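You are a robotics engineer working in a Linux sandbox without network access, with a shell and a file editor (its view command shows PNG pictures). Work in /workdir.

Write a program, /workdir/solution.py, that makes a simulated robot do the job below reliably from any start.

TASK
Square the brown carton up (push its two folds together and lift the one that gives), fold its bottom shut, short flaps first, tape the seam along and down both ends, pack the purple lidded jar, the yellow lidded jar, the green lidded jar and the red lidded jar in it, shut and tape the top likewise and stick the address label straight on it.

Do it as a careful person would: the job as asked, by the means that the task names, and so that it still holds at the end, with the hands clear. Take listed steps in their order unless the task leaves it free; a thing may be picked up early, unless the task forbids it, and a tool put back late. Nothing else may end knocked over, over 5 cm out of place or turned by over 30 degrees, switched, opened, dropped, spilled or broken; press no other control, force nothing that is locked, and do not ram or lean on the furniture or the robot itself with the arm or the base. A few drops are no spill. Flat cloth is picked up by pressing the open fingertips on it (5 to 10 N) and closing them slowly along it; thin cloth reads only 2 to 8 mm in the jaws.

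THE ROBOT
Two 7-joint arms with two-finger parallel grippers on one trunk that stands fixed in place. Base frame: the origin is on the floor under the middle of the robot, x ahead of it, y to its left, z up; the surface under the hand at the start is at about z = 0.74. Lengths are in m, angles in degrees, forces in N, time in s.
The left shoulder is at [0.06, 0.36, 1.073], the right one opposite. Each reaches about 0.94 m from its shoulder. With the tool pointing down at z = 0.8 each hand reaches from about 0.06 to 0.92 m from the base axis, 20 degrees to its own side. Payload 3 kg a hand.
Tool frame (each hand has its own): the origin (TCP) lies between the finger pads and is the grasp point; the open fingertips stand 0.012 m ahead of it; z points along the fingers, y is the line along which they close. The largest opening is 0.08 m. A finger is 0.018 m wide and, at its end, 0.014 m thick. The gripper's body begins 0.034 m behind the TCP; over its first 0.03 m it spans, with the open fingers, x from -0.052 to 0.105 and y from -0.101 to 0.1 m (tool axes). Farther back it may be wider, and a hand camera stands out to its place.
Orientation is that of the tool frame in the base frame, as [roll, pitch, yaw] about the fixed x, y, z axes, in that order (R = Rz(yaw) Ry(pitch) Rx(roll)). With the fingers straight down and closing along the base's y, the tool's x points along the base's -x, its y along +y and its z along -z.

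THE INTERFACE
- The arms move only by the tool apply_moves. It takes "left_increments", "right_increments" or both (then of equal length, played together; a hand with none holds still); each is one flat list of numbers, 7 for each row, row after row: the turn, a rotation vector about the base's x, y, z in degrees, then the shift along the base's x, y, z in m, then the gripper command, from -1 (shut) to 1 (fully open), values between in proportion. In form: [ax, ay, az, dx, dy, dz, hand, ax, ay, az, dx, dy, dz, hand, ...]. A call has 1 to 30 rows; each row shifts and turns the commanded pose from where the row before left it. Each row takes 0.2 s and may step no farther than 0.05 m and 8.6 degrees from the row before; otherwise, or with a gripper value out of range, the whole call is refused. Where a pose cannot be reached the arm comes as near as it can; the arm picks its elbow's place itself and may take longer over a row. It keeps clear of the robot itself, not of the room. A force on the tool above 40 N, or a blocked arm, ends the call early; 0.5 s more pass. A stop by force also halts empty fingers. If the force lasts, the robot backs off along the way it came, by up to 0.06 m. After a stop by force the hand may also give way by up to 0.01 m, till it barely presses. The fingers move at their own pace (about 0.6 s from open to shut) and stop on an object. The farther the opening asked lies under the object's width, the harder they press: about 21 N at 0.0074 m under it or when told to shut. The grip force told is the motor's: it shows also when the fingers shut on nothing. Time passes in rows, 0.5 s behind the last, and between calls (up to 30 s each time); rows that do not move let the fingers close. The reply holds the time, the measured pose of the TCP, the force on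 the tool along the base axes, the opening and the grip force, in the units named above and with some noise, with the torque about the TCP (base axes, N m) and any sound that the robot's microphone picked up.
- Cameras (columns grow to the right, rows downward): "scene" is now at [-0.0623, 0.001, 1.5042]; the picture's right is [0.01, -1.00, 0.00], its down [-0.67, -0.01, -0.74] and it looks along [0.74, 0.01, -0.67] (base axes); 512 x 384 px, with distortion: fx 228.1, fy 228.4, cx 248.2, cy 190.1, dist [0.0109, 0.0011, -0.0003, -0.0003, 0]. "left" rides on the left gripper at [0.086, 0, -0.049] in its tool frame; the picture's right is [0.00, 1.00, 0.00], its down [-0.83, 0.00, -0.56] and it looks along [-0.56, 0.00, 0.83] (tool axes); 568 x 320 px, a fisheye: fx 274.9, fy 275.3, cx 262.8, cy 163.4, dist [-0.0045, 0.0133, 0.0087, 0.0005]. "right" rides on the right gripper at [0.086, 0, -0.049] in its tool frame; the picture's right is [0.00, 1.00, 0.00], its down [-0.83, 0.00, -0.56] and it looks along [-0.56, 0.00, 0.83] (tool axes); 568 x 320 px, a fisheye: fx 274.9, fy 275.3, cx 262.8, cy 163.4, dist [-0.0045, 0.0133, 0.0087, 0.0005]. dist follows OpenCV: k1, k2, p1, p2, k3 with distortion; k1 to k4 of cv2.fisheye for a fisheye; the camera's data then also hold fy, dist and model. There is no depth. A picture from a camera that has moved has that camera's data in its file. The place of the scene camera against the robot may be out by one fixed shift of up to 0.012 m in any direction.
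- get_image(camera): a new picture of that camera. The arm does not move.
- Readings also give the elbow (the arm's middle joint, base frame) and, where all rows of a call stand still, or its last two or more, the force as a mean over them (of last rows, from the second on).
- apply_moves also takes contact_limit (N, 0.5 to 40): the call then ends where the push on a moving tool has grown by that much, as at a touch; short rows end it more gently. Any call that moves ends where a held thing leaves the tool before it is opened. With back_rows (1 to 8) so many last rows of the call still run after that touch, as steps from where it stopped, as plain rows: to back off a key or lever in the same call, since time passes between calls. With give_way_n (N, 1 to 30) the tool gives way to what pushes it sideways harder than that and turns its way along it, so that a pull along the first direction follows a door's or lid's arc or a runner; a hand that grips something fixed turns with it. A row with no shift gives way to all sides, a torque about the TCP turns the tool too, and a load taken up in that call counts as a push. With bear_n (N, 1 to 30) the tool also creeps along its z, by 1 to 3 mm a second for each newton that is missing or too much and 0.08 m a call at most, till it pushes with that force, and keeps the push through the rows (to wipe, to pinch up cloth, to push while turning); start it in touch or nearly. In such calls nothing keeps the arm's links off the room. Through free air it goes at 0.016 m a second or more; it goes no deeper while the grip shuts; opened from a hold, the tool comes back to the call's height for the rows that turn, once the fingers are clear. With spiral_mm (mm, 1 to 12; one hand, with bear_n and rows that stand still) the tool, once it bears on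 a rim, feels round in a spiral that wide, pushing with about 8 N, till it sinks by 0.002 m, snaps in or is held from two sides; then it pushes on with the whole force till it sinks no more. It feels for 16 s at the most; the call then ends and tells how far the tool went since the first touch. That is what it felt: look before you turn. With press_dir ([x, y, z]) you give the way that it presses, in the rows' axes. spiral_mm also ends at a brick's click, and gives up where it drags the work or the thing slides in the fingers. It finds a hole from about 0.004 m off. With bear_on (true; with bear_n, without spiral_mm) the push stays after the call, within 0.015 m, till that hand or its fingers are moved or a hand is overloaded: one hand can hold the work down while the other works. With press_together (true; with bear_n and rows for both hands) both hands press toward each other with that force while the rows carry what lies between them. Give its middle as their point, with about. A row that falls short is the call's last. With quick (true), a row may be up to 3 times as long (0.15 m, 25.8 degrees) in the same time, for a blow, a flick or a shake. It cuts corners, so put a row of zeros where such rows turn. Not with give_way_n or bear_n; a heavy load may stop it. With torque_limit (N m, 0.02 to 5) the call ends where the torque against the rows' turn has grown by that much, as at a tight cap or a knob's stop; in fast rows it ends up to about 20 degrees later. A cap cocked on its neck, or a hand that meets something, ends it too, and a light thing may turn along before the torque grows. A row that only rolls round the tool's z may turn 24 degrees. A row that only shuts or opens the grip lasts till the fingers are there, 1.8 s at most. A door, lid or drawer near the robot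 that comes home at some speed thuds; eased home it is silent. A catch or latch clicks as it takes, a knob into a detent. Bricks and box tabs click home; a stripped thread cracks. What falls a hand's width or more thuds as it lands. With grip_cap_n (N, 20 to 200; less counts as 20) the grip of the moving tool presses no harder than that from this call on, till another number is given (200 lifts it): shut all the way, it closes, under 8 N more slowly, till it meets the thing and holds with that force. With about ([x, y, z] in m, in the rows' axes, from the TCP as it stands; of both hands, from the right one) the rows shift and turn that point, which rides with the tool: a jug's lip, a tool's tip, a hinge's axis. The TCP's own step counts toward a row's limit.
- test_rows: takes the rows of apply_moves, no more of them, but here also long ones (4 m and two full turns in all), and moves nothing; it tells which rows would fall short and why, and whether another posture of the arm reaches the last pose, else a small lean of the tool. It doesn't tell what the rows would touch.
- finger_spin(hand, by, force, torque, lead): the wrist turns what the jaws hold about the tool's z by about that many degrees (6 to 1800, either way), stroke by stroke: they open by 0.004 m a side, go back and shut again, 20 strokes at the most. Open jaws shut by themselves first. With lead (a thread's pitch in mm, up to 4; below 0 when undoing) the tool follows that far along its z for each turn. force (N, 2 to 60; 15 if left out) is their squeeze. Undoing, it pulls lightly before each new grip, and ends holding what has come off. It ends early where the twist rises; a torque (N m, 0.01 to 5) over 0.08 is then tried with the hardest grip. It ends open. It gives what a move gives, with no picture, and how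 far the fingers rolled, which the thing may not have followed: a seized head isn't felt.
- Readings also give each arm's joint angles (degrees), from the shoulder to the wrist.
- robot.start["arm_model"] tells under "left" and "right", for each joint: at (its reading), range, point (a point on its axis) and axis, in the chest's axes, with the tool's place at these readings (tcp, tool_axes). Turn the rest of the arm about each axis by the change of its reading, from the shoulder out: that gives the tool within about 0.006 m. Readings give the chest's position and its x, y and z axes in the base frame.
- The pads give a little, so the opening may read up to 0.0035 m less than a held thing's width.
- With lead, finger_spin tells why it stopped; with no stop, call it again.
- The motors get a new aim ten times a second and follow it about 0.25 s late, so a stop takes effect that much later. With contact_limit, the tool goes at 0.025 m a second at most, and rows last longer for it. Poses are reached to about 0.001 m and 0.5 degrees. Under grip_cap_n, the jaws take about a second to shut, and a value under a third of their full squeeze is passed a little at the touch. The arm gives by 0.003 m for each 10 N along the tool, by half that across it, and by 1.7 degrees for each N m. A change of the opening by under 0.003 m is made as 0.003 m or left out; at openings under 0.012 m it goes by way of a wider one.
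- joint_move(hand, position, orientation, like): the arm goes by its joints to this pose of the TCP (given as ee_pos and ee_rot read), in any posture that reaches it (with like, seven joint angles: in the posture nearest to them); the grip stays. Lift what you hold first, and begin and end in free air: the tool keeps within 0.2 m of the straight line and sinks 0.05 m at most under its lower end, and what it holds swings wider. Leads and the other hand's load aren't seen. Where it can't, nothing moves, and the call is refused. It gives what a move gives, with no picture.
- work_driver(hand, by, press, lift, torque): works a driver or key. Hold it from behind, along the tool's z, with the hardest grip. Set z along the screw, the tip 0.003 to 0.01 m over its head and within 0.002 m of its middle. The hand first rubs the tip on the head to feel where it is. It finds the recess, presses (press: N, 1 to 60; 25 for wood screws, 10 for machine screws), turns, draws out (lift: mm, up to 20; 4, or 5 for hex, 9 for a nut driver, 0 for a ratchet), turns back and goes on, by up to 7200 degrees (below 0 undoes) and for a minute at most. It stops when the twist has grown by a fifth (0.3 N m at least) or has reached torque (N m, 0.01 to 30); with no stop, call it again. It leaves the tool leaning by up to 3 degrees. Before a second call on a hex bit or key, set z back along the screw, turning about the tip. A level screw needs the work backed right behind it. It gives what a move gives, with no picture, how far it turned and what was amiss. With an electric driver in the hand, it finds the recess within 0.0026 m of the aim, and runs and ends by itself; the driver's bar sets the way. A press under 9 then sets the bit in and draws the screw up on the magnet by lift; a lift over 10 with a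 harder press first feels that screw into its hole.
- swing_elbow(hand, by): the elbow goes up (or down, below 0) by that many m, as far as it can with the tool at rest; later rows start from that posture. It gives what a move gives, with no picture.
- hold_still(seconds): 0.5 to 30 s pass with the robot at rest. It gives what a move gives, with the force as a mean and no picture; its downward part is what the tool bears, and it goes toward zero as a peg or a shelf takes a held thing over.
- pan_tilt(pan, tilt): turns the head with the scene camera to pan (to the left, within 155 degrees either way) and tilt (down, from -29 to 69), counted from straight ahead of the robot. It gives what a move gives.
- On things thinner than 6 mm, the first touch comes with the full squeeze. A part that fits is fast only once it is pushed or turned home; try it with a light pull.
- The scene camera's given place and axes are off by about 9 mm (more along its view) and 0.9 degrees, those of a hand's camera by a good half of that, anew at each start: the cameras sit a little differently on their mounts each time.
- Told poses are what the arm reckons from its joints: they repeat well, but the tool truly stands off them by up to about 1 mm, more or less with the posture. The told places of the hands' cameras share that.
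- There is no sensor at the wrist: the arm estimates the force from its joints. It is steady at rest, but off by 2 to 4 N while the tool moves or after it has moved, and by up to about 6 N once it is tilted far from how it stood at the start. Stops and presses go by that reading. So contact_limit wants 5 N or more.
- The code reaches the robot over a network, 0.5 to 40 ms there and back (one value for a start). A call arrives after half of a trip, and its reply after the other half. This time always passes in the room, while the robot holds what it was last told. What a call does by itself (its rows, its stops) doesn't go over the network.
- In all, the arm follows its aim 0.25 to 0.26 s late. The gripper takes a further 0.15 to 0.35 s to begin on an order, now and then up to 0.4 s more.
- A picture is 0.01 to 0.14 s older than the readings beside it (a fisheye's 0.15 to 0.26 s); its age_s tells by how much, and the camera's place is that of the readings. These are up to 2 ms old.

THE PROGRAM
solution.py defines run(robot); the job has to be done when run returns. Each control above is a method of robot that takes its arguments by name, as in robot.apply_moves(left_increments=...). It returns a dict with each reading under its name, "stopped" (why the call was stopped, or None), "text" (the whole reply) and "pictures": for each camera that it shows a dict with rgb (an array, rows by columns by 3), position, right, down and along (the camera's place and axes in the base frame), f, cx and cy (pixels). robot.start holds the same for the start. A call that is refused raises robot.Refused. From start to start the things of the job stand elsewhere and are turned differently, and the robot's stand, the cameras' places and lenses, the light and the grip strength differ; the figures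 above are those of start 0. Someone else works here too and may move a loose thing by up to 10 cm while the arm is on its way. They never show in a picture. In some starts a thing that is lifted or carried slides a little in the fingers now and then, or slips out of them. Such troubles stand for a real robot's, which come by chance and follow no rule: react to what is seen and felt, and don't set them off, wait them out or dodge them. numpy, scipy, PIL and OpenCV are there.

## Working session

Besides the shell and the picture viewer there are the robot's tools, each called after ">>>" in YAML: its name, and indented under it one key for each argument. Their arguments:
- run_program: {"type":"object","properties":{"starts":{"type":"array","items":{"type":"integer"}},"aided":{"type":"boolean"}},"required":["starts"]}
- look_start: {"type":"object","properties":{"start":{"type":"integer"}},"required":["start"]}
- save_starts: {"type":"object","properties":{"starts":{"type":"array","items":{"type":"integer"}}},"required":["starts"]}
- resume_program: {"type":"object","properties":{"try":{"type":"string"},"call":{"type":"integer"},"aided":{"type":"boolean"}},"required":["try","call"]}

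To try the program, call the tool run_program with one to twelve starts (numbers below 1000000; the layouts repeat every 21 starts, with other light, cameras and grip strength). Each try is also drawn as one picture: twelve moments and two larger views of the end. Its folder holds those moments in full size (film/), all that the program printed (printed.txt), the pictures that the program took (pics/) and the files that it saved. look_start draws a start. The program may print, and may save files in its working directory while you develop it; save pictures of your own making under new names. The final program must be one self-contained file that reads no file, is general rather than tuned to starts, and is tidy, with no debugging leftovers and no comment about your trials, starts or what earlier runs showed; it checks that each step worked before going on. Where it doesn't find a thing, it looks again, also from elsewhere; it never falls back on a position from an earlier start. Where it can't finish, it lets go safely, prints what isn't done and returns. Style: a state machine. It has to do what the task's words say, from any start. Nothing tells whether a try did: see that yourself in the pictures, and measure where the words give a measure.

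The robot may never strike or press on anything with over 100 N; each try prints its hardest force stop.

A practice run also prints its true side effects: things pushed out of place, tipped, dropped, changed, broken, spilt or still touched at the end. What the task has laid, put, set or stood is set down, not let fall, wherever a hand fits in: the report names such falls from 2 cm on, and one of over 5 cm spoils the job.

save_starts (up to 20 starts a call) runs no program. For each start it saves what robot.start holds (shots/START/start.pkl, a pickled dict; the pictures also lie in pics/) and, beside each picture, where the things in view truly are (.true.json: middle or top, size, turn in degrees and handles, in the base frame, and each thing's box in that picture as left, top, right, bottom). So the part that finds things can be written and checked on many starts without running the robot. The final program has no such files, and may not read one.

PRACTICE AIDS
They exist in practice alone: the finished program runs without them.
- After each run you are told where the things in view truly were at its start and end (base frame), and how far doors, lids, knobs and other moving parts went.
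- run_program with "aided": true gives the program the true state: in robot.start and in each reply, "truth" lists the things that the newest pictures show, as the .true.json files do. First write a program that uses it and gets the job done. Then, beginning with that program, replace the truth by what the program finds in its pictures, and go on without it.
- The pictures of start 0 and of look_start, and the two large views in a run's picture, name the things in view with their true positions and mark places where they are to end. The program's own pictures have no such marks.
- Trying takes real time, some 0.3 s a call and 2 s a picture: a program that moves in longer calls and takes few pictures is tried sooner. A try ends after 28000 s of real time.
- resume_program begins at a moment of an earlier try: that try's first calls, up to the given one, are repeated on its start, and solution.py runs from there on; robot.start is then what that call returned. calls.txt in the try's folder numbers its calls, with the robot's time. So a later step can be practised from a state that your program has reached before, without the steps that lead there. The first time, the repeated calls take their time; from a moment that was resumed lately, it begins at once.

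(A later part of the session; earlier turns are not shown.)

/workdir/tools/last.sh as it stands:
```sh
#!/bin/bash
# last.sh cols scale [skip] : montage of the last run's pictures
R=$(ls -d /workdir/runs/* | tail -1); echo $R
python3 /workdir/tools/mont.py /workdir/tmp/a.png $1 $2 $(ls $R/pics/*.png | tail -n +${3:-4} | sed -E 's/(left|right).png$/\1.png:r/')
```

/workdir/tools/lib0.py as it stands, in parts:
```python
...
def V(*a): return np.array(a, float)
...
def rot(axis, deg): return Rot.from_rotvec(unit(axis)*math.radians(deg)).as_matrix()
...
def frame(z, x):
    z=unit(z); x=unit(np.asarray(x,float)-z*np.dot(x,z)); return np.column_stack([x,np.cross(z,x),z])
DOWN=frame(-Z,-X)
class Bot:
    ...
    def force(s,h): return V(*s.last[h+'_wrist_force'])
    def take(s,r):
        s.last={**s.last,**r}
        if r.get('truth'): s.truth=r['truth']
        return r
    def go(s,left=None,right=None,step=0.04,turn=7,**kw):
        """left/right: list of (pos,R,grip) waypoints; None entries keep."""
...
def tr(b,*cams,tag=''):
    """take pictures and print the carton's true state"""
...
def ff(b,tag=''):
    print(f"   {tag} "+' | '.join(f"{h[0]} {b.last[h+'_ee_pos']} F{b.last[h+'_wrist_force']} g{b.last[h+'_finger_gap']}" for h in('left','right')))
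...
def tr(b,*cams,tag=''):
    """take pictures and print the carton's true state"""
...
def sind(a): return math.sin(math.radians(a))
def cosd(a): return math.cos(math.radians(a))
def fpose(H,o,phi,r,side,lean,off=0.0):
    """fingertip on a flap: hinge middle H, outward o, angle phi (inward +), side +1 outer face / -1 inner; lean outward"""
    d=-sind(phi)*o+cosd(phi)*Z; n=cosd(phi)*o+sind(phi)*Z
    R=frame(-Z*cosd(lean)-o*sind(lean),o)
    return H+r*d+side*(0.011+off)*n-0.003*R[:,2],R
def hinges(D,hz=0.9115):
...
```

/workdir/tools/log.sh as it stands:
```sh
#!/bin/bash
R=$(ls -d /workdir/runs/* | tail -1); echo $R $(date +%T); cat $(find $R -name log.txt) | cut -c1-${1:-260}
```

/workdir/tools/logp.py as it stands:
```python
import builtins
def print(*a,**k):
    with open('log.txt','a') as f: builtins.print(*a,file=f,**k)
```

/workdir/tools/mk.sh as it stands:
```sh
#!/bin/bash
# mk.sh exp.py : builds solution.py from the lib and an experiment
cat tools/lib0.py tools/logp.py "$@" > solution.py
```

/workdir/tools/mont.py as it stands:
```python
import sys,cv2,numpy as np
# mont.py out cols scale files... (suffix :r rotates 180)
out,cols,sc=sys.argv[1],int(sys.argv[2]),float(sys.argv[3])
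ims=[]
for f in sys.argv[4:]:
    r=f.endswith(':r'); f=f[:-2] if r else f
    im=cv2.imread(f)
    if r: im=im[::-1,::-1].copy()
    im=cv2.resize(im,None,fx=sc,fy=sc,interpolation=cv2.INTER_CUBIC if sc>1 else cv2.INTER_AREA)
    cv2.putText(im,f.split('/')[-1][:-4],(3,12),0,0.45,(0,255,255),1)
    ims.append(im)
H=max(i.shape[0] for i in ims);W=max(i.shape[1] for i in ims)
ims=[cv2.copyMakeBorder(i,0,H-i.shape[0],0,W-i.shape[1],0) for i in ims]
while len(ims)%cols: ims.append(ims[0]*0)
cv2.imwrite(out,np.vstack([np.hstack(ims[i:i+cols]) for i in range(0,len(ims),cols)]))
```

>>> resume_program:
  try: "runs/019_start19"
  call: 117
  aided: true

```text
start 19: the program ran to its end; ended at 171 s after 22 calls; force stops 2, the hardest at 47 N; side effects: jam carton back bottom is still touched; jam carton front bottom is still touched; picture: runs/020_start19/film.png
truly, at the start (base frame, m): brown carton middle [0.75, 0.02, 0.742], turned -90.0 degrees; purple lidded jar middle [0.762, 0.29, 0.782], turned -98.0 degrees; brown carton inside top [0.705, 0.02, 0.813], turned -90.0 degrees; yellow lidded jar middle [0.762, 0.2, 0.782], turned -80.0 degrees; green lidded jar middle [0.848, 0.29, 0.782], turned -85.0 degrees; red lidded jar middle [0.848, 0.2, 0.782], turned -102.0 degrees; address label middle [0.859, -0.31, 0.815], turned -90.0 degrees; brown carton back bottom flap middle [0.664, -0.12, 0.751], turned to 0.0 degrees (shut 90.0, open 0.0); brown carton back wall middle [0.75, -0.12, 0.751], turned to 178.0 degrees (shut 90.0, open 0.0); brown carton front bottom flap middle [0.664, 0.02, 0.742], turned to 0.0 degrees (shut 90.0, open 0.0); brown carton left bottom flap middle [0.668, 0.045, 0.748], turned to 0.0 degrees (shut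 90.0, open 0.0); parcel board middle [0.805, 0.245, 0.745], turned -90.0 degrees
truly, at the end (base frame, m): brown carton middle [0.62, -0.083, 0.861], turned -40.0 degrees; purple lidded jar middle [0.762, 0.29, 0.782], turned -98.0 degrees; yellow lidded jar middle [0.762, 0.2, 0.782], turned -80.0 degrees; green lidded jar middle [0.848, 0.29, 0.782], turned -85.0 degrees; red lidded jar middle [0.848, 0.2, 0.782], turned -102.0 degrees; address label middle [0.859, -0.31, 0.815], turned -90.0 degrees; brown carton front bottom flap middle [0.628, -0.074, 0.946], turned to 19.6 degrees (shut 90.0, open 0.0); brown carton back bottom flap middle [0.705, 0.018, 0.946], turned to 19.5 degrees (shut 90.0, open 0.0); brown carton right bottom flap middle [0.714, -0.068, 0.914], turned to 80.9 degrees (shut 90.0, open 0.0); brown carton back wall middle [0.713, 0.027, 0.861], turned to 90.1 degrees (shut 90.0, open 0.0); brown carton left bottom flap middle [0.619, 0.012, 0.914], turned to 81.0 degrees (shut 90.0, open 0.0); brown carton left wall middle [0.592, 0.034, 0.861], turned to 89.9 degrees (shut 90.0, open 0.0); brown carton front top flap middle [0.62, -0.084, 0.775], turned to -1.3 degrees (shut 90.0, open 0.0); brown carton back top flap middle [0.712, 0.026, 0.775], turned to 2.3 degrees (shut 90.0, open 0.0); brown carton left top flap middle [0.592, 0.034, 0.779], turned to 0.0 degrees (shut 90.0, open 0.0); parcel board middle [0.805, 0.245, 0.745], turned -90.0 degrees
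truly, parts that move: brown carton back bottom flap turns from 90 (shut) to 0 (open) degrees: 0 at the start, -59.2 to 19.5 on the way, 19.5 at the end; brown carton back wall turns from 90 (shut) to 0 (open) degrees: 178 at the start, 90.1 to 178 on the way, 90.1 at the end; brown carton front bottom flap turns from 90 (shut) to 0 (open) degrees: 0 at the start, -58.3 to 19.6 on the way, 19.6 at the end; brown carton left bottom flap turns from 90 (shut) to 0 (open) degrees: 0 at the start, 0 to 133.9 on the way, 81 at the end; brown carton right bottom flap turns from 90 (shut) to 0 (open) degrees: 0 at the start, 0 to 133 on the way, 80.9 at the end; brown carton right wall turns from 90 (shut) to 0 (open) degrees: 84.5 at the start, 83.7 to 89.9 on the way, 89.9 at the end; brown carton left wall turns from 90 (shut) to 0 (open) degrees: 84.5 at the start, 83.7 to 89.9 on the way, 89.9 at the end; brown carton back top flap turns from 90 (shut) to 0 (open) degrees: 0.3 at the start, -0.1 to 3.9 on the way, 2.3 at the end
```

```bash
cd /workdir && tools/log.sh 300; tools/last.sh 4 0.7 7; tail -2 $(ls -d runs/* | tail -1)/calls.txt
```

```text
/workdir/runs/020_start19 21:32:15
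[] t=158.6 c=[0.614, -0.087, 0.861] yaw=-39.0 tilt=90 in=[0.66, -0.032, 0.906] kbf=-52 kw=93 fbf=-52 lbf=80 ltf=0 lw=87 rbf=80 rtf=0 rw=87
     l [0.7573, 0.0771, 1.0315] [-179.8, 10.0, 50.4] q [13, 46, 12, 55, 1, 82, -108] F [-0.1, -1.1, -0.9] T [0.28, 0.15, 0.03] 0.0
     r [0.5662, -0.1452, 1.0325] [179.9, 10.0, -129.7] q [-3, -1, 25, 128, 8, 44, -34] F [-1.0, -0.2, -1.8] T [0.15, -0.3, -0.01] 0.0
[] t=163.4 c=[0.614, -0.087, 0.861] yaw=-39.0 tilt=90 in=[0.66, -0.032, 0.906] kbf=-52 ktf=0 kw=93 fbf=-52 ftf=2 lbf=80 lw=87 rbf=80 rw=87
   0.05 l [0.7452, 0.0623, 0.9605] F[6.6, 7.4, 12.3] g0.0 | r [0.5815, -0.1274, 0.9581] F[-11.3, -8.4, 10.9] g0.0001
[] t=164.7 c=[0.616, -0.085, 0.861] yaw=-39.0 tilt=90 in=[0.662, -0.03, 0.906] kbf=-37 ktf=3 kw=93 fbf=-40 ftf=-1 lbf=80 lw=87 rbf=80 rw=87
   0.03 l [0.7287, 0.0427, 0.9481] F[2.7, 1.6, -1.8] g0.0 | r [0.5953, -0.1113, 0.9506] F[-1.7, 0.1, -2.1] g0.0
[] t=165.6 c=[0.625, -0.074, 0.861] yaw=-39.0 tilt=90 in=[0.671, -0.019, 0.906] kbf=1 ktf=1 kw=93 fbf=-34 ftf=0 lbf=80 lw=87 rbf=80 rw=87
   0.015 l [0.7194, 0.0313, 0.9522] F[2.5, 2.0, 0.3] g0.0 | r [0.6047, -0.0993, 0.9519] F[-4.5, -3.1, -2.2] g0.0
[] t=166.5 c=[0.614, -0.086, 0.861] yaw=-39.0 tilt=90 in=[0.66, -0.03, 0.906] kbf=-2 ktf=0 kw=93 fbf=-7 ftf=1 lbf=80 lw=87 rbf=79 rw=87
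   5 l [0.7151, 0.0257, 0.9602] F[3.3, 1.8, -0.8] g0.0 | r [0.6088, -0.0936, 0.9605] F[-3.6, -3.6, -2.1] g0.0
[] t=167.5 c=[0.614, -0.088, 0.861] yaw=-40.0 tilt=90 in=[0.661, -0.033, 0.906] kbf=8 ktf=0 kw=92 fbf=8 ftf=1 lbf=80 lw=88 rbf=80 rw=88
   12 l [0.7119, 0.0215, 0.9618] F[3.5, 3.7, 0.7] g0.0 | r [0.6126, -0.0892, 0.961] F[-3.3, -2.6, -0.9] g0.0
[] t=168.2 c=[0.615, -0.088, 0.861] yaw=-40.0 tilt=90 in=[0.661, -0.033, 0.906] kbf=16 ktf=1 kw=90 fbf=16 ftf=1 lbf=80 lw=90 rbf=80 rw=90
   20 l [0.7107, 0.0209, 0.9635] F[9.2, 8.2, 4.0] g0.0 | r [0.6164, -0.0872, 0.9626] F[-9.5, -8.7, 2.1] g0.0
[] t=169.2 c=[0.616, -0.087, 0.861] yaw=-40.0 tilt=90 in=[0.663, -0.032, 0.906] kbf=18 ktf=2 kw=90 fbf=18 ftf=0 lbf=80 lw=90 rbf=80 rw=90
   30 l [0.7106, 0.0217, 0.9664] F[16.2, 18.4, 9.3] g0.0 | r [0.6192, -0.0847, 0.9624] F[-19.1, -20.7, 8.0] g0.0
[] t=170.1 c=[0.618, -0.085, 0.861] yaw=-40.0 tilt=90 in=[0.664, -0.03, 0.906] kbf=20 ktf=4 kw=90 fbf=20 ftf=-3 lbf=81 lw=90 rbf=81 rw=90
STOP stopped in row 3 (right hand): the force on the tool passed its limit at 42 N (the readings are from after the stop); the commanded pose is now the measured one
   45 l [0.7131, 0.0238, 0.9673] F[3.0, 2.9, 0.4] g0.0 | r [0.6225, -0.0843, 0.9612] F[-5.3, -4.8, 0.7] g0.0
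[] t=171.2 c=[0.62, -0.083, 0.861] yaw=-40.0 tilt=90 in=[0.666, -0.028, 0.906] kbf=20 ktf=2 kw=90 fbf=20 ftf=-1 lbf=81 lw=90 rbf=81 rw=90
/workdir/runs/020_start19
138 171.2 s apply_moves
139 171.2 s get_image
```

View /workdir/tmp/a.png

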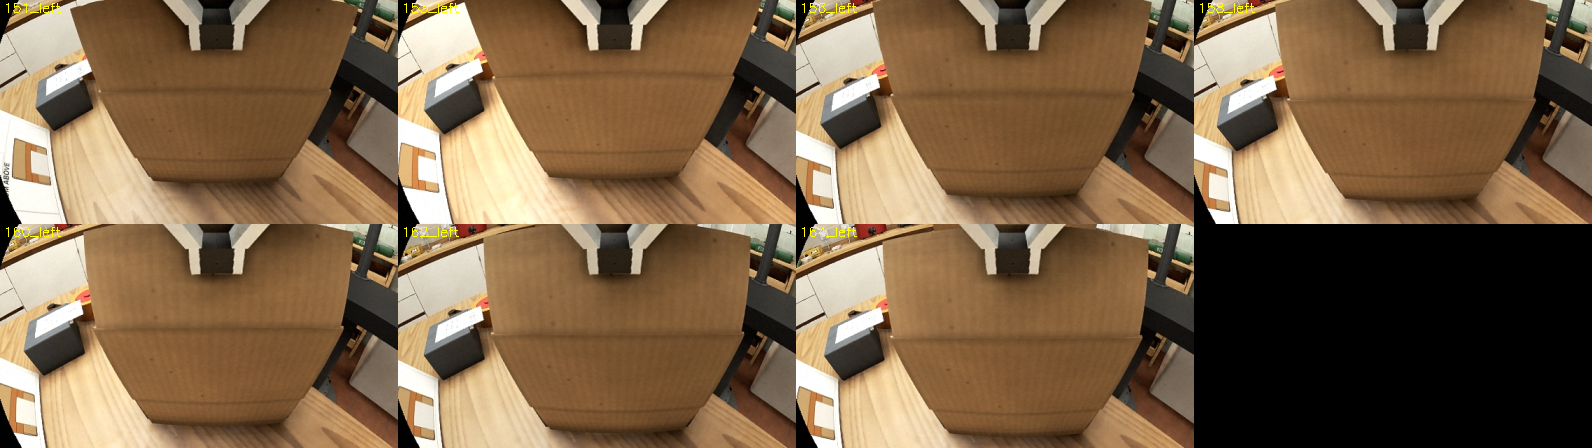

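```bash
cd /workdir
cat >> tools/lib0.py <<'EOF'
def epose(H,o,phi,lap,lean,off=0.0):
    """finger's inner side on the free edge of a splayed flap, the tip lap below it"""
    R=frame(-Z*cosd(lean)-o*sind(lean),o)
    return H+0.07*(-sind(phi)*o+cosd(phi)*Z)+(0.0105+off)*R[:,0]+(lap-0.012)*R[:,2],R
def catch(H,o): return [epose(H,o,p,l,8) for p,l in((-66,0.034),(-55,0.031),(-42,0.027),(-30,0.023),(-15,0.018))]
EOF
cat > exp/e15.py <<'EOF'
def run(robot):
    b=Bot(robot)
    D=tr(b,'left','right','scene'); H=hinges(D)
    def both(l,r,phis,rad,side,lean,off=0,**kw):
        b.go(left=[fpose(*H[l],p,rad,side,lean,off)+(-1,) for p in phis],right=[fpose(*H[r],p,rad,side,lean,off)+(-1,) for p in phis],**kw)
    def up(h,dz): return (b.cmd[h][0]+dz*Z,)
    pl=fpose(*H['left'],0,0.055,1,15,0.008); pr=fpose(*H['right'],0,0.055,1,15,0.008)
    b.go(left=[(V(0.66,0.14,1.04),rot(Z,-90)@DOWN),(pl[0]+0.06*Z,pl[1])],right=[(V(0.66,-0.22,1.04),rot(Z,90)@DOWN),(pr[0]+0.06*Z,pr[1])])
    both('left','right',[0],0.055,1,15,0.008,step=0.02)
    both('left','right',[10,20,33,45,58,70,82],0.05,1,15,step=0.012); ff(b); tr(b,'left')
    b.take(robot.hold_still(seconds=8))
    both('left','right',[60,40],0.05,1,15,step=0.02); b.go(left=up('left',0.08),right=up('right',0.08)); D=tr(b,'left','right','scene',tag='rest'); H=hinges(D)
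    Hb,ob=H['back']; Hf,of=H['front']; C=(Hb+Hf)/2
    e=epose(Hb,ob,-66,0.034,8,0.012); R=frame(-Z*cosd(5)-of*sind(5),of); P=C+0.04*of
    b.go(left=[(V(0.66,0.14,1.04),rot(Z,-90)@DOWN),(V(*e[0][:2],1.03),e[1])],right=[(V(0.66,-0.16,1.04),rot(Z,90)@DOWN,1),(P+0.09*Z,R)])
    for h in (0.05,0.035,0.02,0.009):
        b.go(right=(P+h*Z,R),step=0.008); ff(b,h); tr(b,'right')
    b.go(left=e,step=0.02)
    for w in catch(Hb,ob):
        b.go(left=w,step=0.01); ff(b)
    tr(b,'right')
    for ph,r,lean in ((0,0.055,10),(12,0.053,12),(24,0.05,15),(36,0.05,18),(50,0.048,20),(65,0.046,22),(80,0.045,24),(90,0.045,24)):
        res=b.go(left=fpose(Hb,ob,ph,r,1,lean),step=0.008); ff(b,ph); tr(b,'right')
        if res['stopped'] or abs(b.force('left')).max()>22: return
    e=epose(Hf,of,-66,0.034,8,0.012)
    b.go(right=[(P+0.07*Z,R),(V(*e[0][:2],0.99),e[1],-1)]); D=tr(b,'right','left')
    b.go(right=e,step=0.02)
    for w in catch(Hf,of):
        b.go(right=w,step=0.01); ff(b)
    tr(b,'left')
    for ph,r,lean in ((0,0.055,10),(24,0.05,15),(36,0.05,18),(50,0.048,20),(65,0.046,22),(80,0.045,24),(90,0.045,24)):
        res=b.go(right=fpose(Hf,of,ph,r,1,lean),step=0.008); ff(b,ph); tr(b,'left')
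        if res['stopped'] or abs(b.force('right')).max()>22: return
    b.take(robot.hold_still(seconds=10))
    both('back','front',[70,50],0.045,1,22,step=0.02); b.go(left=up('left',0.07),right=up('right',0.07)); tr(b,'left','right','scene',tag='rest')
EOF
tools/mk.sh exp/e15.py
```

```text
(no output)
```

>>> resume_program:
  try: "runs/018_start19"
  call: 83
  aided: true

```text
start 19: the program ran to its end; ended at 178 s after 67 calls; force stops 0; side effects: jam carton back bottom is still touched; jam carton front bottom is still touched; jam carton left bottom is still touched; picture: runs/021_start19/film.png
truly, at the start (base frame, m): brown carton middle [0.75, 0.02, 0.742], turned -90.0 degrees; purple lidded jar middle [0.762, 0.29, 0.782], turned -98.0 degrees; brown carton inside top [0.705, 0.02, 0.813], turned -90.0 degrees; yellow lidded jar middle [0.762, 0.2, 0.782], turned -80.0 degrees; green lidded jar middle [0.848, 0.29, 0.782], turned -85.0 degrees; red lidded jar middle [0.848, 0.2, 0.782], turned -102.0 degrees; address label middle [0.859, -0.31, 0.815], turned -90.0 degrees; brown carton back bottom flap middle [0.664, -0.12, 0.751], turned to 0.0 degrees (shut 90.0, open 0.0); brown carton back wall middle [0.75, -0.12, 0.751], turned to 178.0 degrees (shut 90.0, open 0.0); brown carton front bottom flap middle [0.664, 0.02, 0.742], turned to 0.0 degrees (shut 90.0, open 0.0); brown carton left bottom flap middle [0.668, 0.045, 0.748], turned to 0.0 degrees (shut 90.0, open 0.0); parcel board middle [0.805, 0.245, 0.745], turned -90.0 degrees
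truly, at the end (base frame, m): brown carton middle [0.566, -0.115, 0.862], turned 5.0 degrees; purple lidded jar middle [0.762, 0.29, 0.782], turned -98.0 degrees; brown carton inside top [0.56, -0.044, 0.906], turned 5.0 degrees; yellow lidded jar middle [0.762, 0.2, 0.782], turned -80.0 degrees; green lidded jar middle [0.848, 0.29, 0.782], turned -85.0 degrees; red lidded jar middle [0.848, 0.2, 0.782], turned -102.0 degrees; address label middle [0.859, -0.31, 0.815], turned -90.0 degrees; brown carton back bottom flap middle [0.692, -0.038, 0.945], turned to -23.7 degrees (shut 90.0, open 0.0); brown carton right bottom flap middle [0.725, -0.076, 0.944], turned to 1.4 degrees (shut 90.0, open 0.0); brown carton back wall middle [0.693, -0.053, 0.861], turned to 160.1 degrees (shut 90.0, open 0.0); brown carton right wall middle [0.725, -0.077, 0.862], turned to 19.9 degrees (shut 90.0, open 0.0); brown carton left bottom flap middle [0.534, -0.091, 0.944], turned to 1.1 degrees (shut 90.0, open 0.0); brown carton front bottom flap middle [0.569, -0.143, 0.934], turned to -51.9 degrees (shut 90.0, open 0.0); brown carton left wall middle [0.534, -0.09, 0.861], turned to 19.9 degrees (shut 90.0, open 0.0); brown carton back top flap middle [0.693, -0.053, 0.775], turned to 0.7 degrees (shut 90.0, open 0.0); brown carton right top flap middle [0.725, -0.078, 0.779], turned to -0.0 degrees (shut 90.0, open 0.0)
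truly, parts that move: brown carton back bottom flap turns from 90 (shut) to 0 (open) degrees: 0 at the start, -77 to 0 on the way, -23.7 at the end; brown carton back wall turns from 90 (shut) to 0 (open) degrees: 178 at the start, 95.5 to 178 on the way, 160.1 at the end; brown carton front bottom flap turns from 90 (shut) to 0 (open) degrees: 0 at the start, -89.3 to 0 on the way, -51.9 at the end; brown carton left bottom flap turns from 90 (shut) to 0 (open) degrees: 0 at the start, -11 to 5.6 on the way, 1.1 at the end; brown carton right bottom flap turns from 90 (shut) to 0 (open) degrees: 0 at the start, 0 to 9.4 on the way, 1.4 at the end; brown carton right wall turns from 90 (shut) to 0 (open) degrees: 84.5 at the start, 11.7 to 84.5 on the way, 19.9 at the end; brown carton left wall turns from 90 (shut) to 0 (open) degrees: 84.5 at the start, 11.7 to 84.5 on the way, 19.9 at the end; brown carton back top flap turns from 90 (shut) to 0 (open) degrees: 0.3 at the start, -2.1 to 4 on the way, 0.7 at the end
```

```bash
cd /workdir && tools/log.sh 300 | sed -E 's/ (ktf|ftf|ltf|rtf|kw|lw)=[-0-9]+//g; s/ in=\[[^]]*\]//'; tools/last.sh 5 0.6 7; tail -2 $(ls -d runs/* | tail -1)/calls.txt
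```

```text
/workdir/runs/021_start19 21:36:44
[] t=124.1 c=[0.611, -0.086, 0.861] yaw=-39.0 tilt=90 kbf=-52 fbf=-52 lbf=0 rbf=0 rw=84
    l [0.6198, -0.0078, 0.9329] F[-2.6, 3.1, 5.0] g0.0 | r [0.7046, -0.0638, 0.9332] F[4.1, -0.7, 3.9] g0.0
[] t=130.8 c=[0.607, -0.08, 0.861] yaw=17.0 tilt=90 kbf=-77 fbf=-75 lbf=6 rbf=6 rw=19
[rest] t=141.3 c=[0.624, -0.095, 0.957] yaw=16.0 tilt=90 kbf=-61 fbf=-63 lbf=3 rbf=4 rw=40
   0.05 l [0.6796, 0.1047, 1.0305] F[0.8, -0.3, -0.3] g0.0 | r [0.673, -0.0729, 0.9616] F[-0.6, -0.6, -0.7] g0.08
[] t=145.5 c=[0.575, -0.084, 0.861] yaw=-8.0 tilt=90 kbf=-52 fbf=-52 lbf=1 rbf=1 rw=57
   0.035 l [0.6797, 0.1047, 1.0305] F[0.9, -0.2, -0.4] g0.0 | r [0.6733, -0.0728, 0.9469] F[-1.3, -0.3, -0.4] g0.08
[] t=146.5 c=[0.575, -0.084, 0.861] yaw=-8.0 tilt=90 kbf=-52 fbf=-52 lbf=1 rbf=1 rw=57
   0.02 l [0.679, 0.1046, 1.0311] F[1.2, -0.3, -0.5] g0.0 | r [0.6753, -0.0723, 0.9451] F[-2.2, -0.3, 20.2] g0.08
[] t=147.4 c=[0.576, -0.083, 0.862] yaw=-8.0 tilt=90 kbf=-52 fbf=-52 lbf=1 rbf=2 rw=57
   0.009 l [0.6785, 0.1047, 1.0313] F[1.0, -0.1, -0.6] g0.0 | r [0.6784, -0.0726, 0.9444] F[-2.3, -3.9, 37.1] g0.08
[] t=148.3 c=[0.58, -0.084, 0.865] yaw=-8.0 tilt=89 kbf=-52 fbf=-52 lbf=1 rbf=6 rw=57
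    l [0.6814, 0.0954, 0.9186] F[-1.9, 6.0, 2.6] g0.0 | r [0.6785, -0.0739, 0.9444] F[-1.6, -6.5, 37.4] g0.08
    l [0.6829, 0.0875, 0.9326] F[-0.5, 2.1, 1.1] g0.0 | r [0.6785, -0.0732, 0.9443] F[-0.7, -4.1, 36.6] g0.08
    l [0.6863, 0.0782, 0.9466] F[0.8, -0.5, -0.5] g0.0 | r [0.6785, -0.0727, 0.9444] F[-1.4, -4.0, 38.1] g0.08
    l [0.6898, 0.0676, 0.9597] F[0.0, 2.8, 0.3] g0.0 | r [0.6789, -0.0731, 0.9443] F[0.7, -3.9, 36.6] g0.08
    l [0.6937, 0.0525, 0.9721] F[-0.6, 1.9, -1.4] g0.0 | r [0.6792, -0.0734, 0.9443] F[1.6, -3.7, 35.9] g0.08
[] t=156.1 c=[0.58, -0.091, 0.865] yaw=-4.0 tilt=88 kbf=-20 fbf=-52 lbf=1 rbf=8 rw=53
   0 l [0.6979, 0.0366, 0.9698] F[0.2, 2.9, 0.7] g0.0 | r [0.679, -0.0735, 0.9443] F[0.3, -4.9, 36.1] g0.08
[] t=157.7 c=[0.58, -0.093, 0.865] yaw=-3.0 tilt=88 kbf=-9 fbf=-52 lbf=1 rbf=8 rw=52
   12 l [0.701, 0.026, 0.9679] F[-0.3, 3.4, 0.0] g0.0 | r [0.6797, -0.0742, 0.9442] F[1.9, -4.9, 35.6] g0.08
[] t=158.6 c=[0.58, -0.1, 0.866] yaw=1.0 tilt=88 kbf=-6 fbf=-52 lbf=1 rbf=8 rw=48
   24 l [0.7032, 0.0163, 0.9652] F[-0.3, 3.9, 1.4] g0.0 | r [0.6797, -0.0742, 0.9442] F[1.7, -5.2, 36.2] g0.08
[] t=159.6 c=[0.581, -0.111, 0.865] yaw=8.0 tilt=87 kbf=-5 fbf=-52 lbf=1 rbf=8 rw=41
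   36 l [0.7068, 0.0073, 0.9607] F[-2.1, 3.4, -1.0] g0.0 | r [0.6796, -0.075, 0.9443] F[1.7, -5.7, 36.9] g0.08
[] t=160.5 c=[0.584, -0.124, 0.865] yaw=15.0 tilt=86 kbf=-6 fbf=-52 lbf=1 rbf=9 rw=34
   50 l [0.7085, -0.0006, 0.9521] F[-0.7, 5.1, -0.8] g0.0 | r [0.6805, -0.0758, 0.9442] F[2.7, -7.5, 36.1] g0.08
[] t=161.4 c=[0.588, -0.134, 0.865] yaw=22.0 tilt=86 kbf=-7 fbf=-52 lbf=0 rbf=9 rw=27
   65 l [0.7098, -0.0063, 0.9428] F[-3.6, 10.4, 0.8] g0.0 | r [0.6819, -0.0784, 0.944] F[5.5, -10.7, 35.4] g0.08
[] t=162.4 c=[0.589, -0.138, 0.865] yaw=23.0 tilt=85 kbf=-8 fbf=-52 lbf=-5 rbf=9 rw=25
   80 l [0.7117, -0.0098, 0.9316] F[-5.1, 10.8, -0.6] g0.0 | r [0.6823, -0.0798, 0.944] F[5.3, -13.2, 36.2] g0.08
[] t=163.3 c=[0.59, -0.141, 0.864] yaw=24.0 tilt=85 kbf=-8 fbf=-52 lbf=-9 rbf=9 rw=23
   90 l [0.7129, -0.0123, 0.9293] F[-6.5, 14.4, 8.8] g0.0 | r [0.6825, -0.0811, 0.9438] F[6.6, -14.2, 34.3] g0.08
[] t=164.3 c=[0.591, -0.143, 0.864] yaw=25.0 tilt=86 kbf=-8 fbf=-52 lbf=-11 rbf=9 rw=22
[] t=165.8 c=[0.576, -0.137, 0.86] yaw=18.0 tilt=79 kbf=-35 fbf=-52 lbf=0 rbf=2 rw=16
    l [0.7133, -0.0171, 0.9266] F[2.6, -0.3, 1.8] g0.0 | r [0.6433, -0.1643, 0.9181] F[-2.7, -3.3, 2.7] g0.0
    l [0.713, -0.0173, 0.9262] F[2.4, -0.8, 2.3] g0.0 | r [0.6414, -0.1572, 0.9325] F[-1.6, -0.9, 0.2] g0.0
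    l [0.7127, -0.0175, 0.926] F[2.0, -1.1, 2.1] g0.0 | r [0.6389, -0.1472, 0.9472] F[-1.5, -1.0, -1.3] g0.0
    l [0.7127, -0.0176, 0.926] F[2.0, -1.1, 2.1] g0.0 | r [0.6357, -0.1371, 0.9597] F[-0.9, -0.6, -3.0] g0.0
    l [0.7128, -0.0176, 0.926] F[2.0, -1.1, 2.0] g0.0 | r [0.632, -0.121, 0.9722] F[-1.8, -0.5, -1.4] g0.0
[] t=171.9 c=[0.575, -0.133, 0.861] yaw=17.0 tilt=80 kbf=-34 fbf=-52 lbf=0 rbf=1 rw=16
   0 l [0.7127, -0.0176, 0.926] F[2.4, -0.9, 1.8] g0.0 | r [0.6274, -0.1051, 0.9695] F[-1.0, -0.8, -1.7] g0.0
[] t=173.1 c=[0.575, -0.134, 0.861] yaw=17.0 tilt=80 kbf=-35 fbf=-52 lbf=0 rbf=1 rw=16
   24 l [0.7126, -0.0175, 0.9259] F[1.9, -0.7, 2.0] g0.0 | r [0.6218, -0.0849, 0.9651] F[-1.2, -0.9, -2.0] g0.0
[] t=174.2 c=[0.571, -0.128, 0.861] yaw=13.0 tilt=81 kbf=-35 fbf=-52 lbf=0 rbf=1 rw=16
   36 l [0.7126, -0.0173, 0.9258] F[1.6, -0.5, 3.0] g0.0 | r [0.619, -0.0754, 0.9613] F[-1.5, -0.4, -1.7] g0.0
[] t=175.2 c=[0.567, -0.123, 0.86] yaw=10.0 tilt=81 kbf=-35 fbf=-52 lbf=0 rbf=1 rw=16
   50 l [0.7131, -0.0157, 0.9246] F[1.0, 3.5, 0.2] g0.0 | r [0.6186, -0.0687, 0.957] F[-1.1, -3.0, 3.0] g0.0
[] t=176.1 c=[0.563, -0.114, 0.861] yaw=6.0 tilt=84 kbf=-33 fbf=-52 lbf=0 rbf=1 rw=16
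   65 l [0.7144, -0.0125, 0.922] F[2.2, 10.1, -2.4] g0.0 | r [0.6192, -0.0633, 0.9532] F[0.3, -8.8, 15.1] g0.0
[] t=177.0 c=[0.562, -0.107, 0.861] yaw=5.0 tilt=89 kbf=-27 fbf=-52 lbf=1 rbf=1 rw=14
   80 l [0.7146, -0.0105, 0.9227] F[3.0, 12.9, -4.5] g0.0 | r [0.62, -0.0609, 0.9491] F[-0.9, -14.7, 26.0] g0.0
[] t=178.0 c=[0.566, -0.115, 0.862] yaw=5.0 tilt=90 kbf=-24 fbf=-52 lbf=1 rbf=1 rw=20
/workdir/runs/021_start19
149 178.0 s apply_moves
150 178.0 s get_image
```

```bash
cd /workdir && ls runs/021_start19/film runs/021_start19/pics | head -40; sed -n 84,100p runs/021_start19/calls.txt; python3 tools/mont.py tmp/a.png 3 1 $(ls runs/021_start19/film/*.png | head -3) $(ls runs/021_start19/pics/*.png | sed -n 7,10p | sed -E 's/(left|right).png$/\1.png:r/')
```

```text
runs/021_start19/film:
00_124s.png
01_124s.png
02_124s.png
03_131s.png
04_139s.png
05_141s.png
06_141s.png
07_150s.png
08_159s.png
09_167s.png
10_176s.png
11_178s.png

runs/021_start19/pics:
103_scene.json
103_scene.png
104_left.json
104_left.png
105_right.json
105_right.png
106_scene.json
106_scene.png
111_left.json
111_left.png
116_left.json
116_left.png
117_right.json
117_right.png
118_scene.json
118_scene.png
121_right.json
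121_right.png
123_right.json
123_right.png
125_right.json
125_right.png
127_right.json
127_right.png
135_right.json
84 124.1 s get_image
85 124.1 s get_image
86 124.1 s get_image
87 127.4 s apply_moves
88 128.7 s apply_moves
89 130.8 s apply_moves
90 130.8 s get_image
91 139.3 s hold_still
92 140.4 s apply_moves
93 141.3 s apply_moves
94 141.3 s get_image
95 141.3 s get_image
96 141.3 s get_image
97 144.0 s apply_moves
98 145.5 s apply_moves
99 145.6 s get_image
100 146.5 s apply_moves
```

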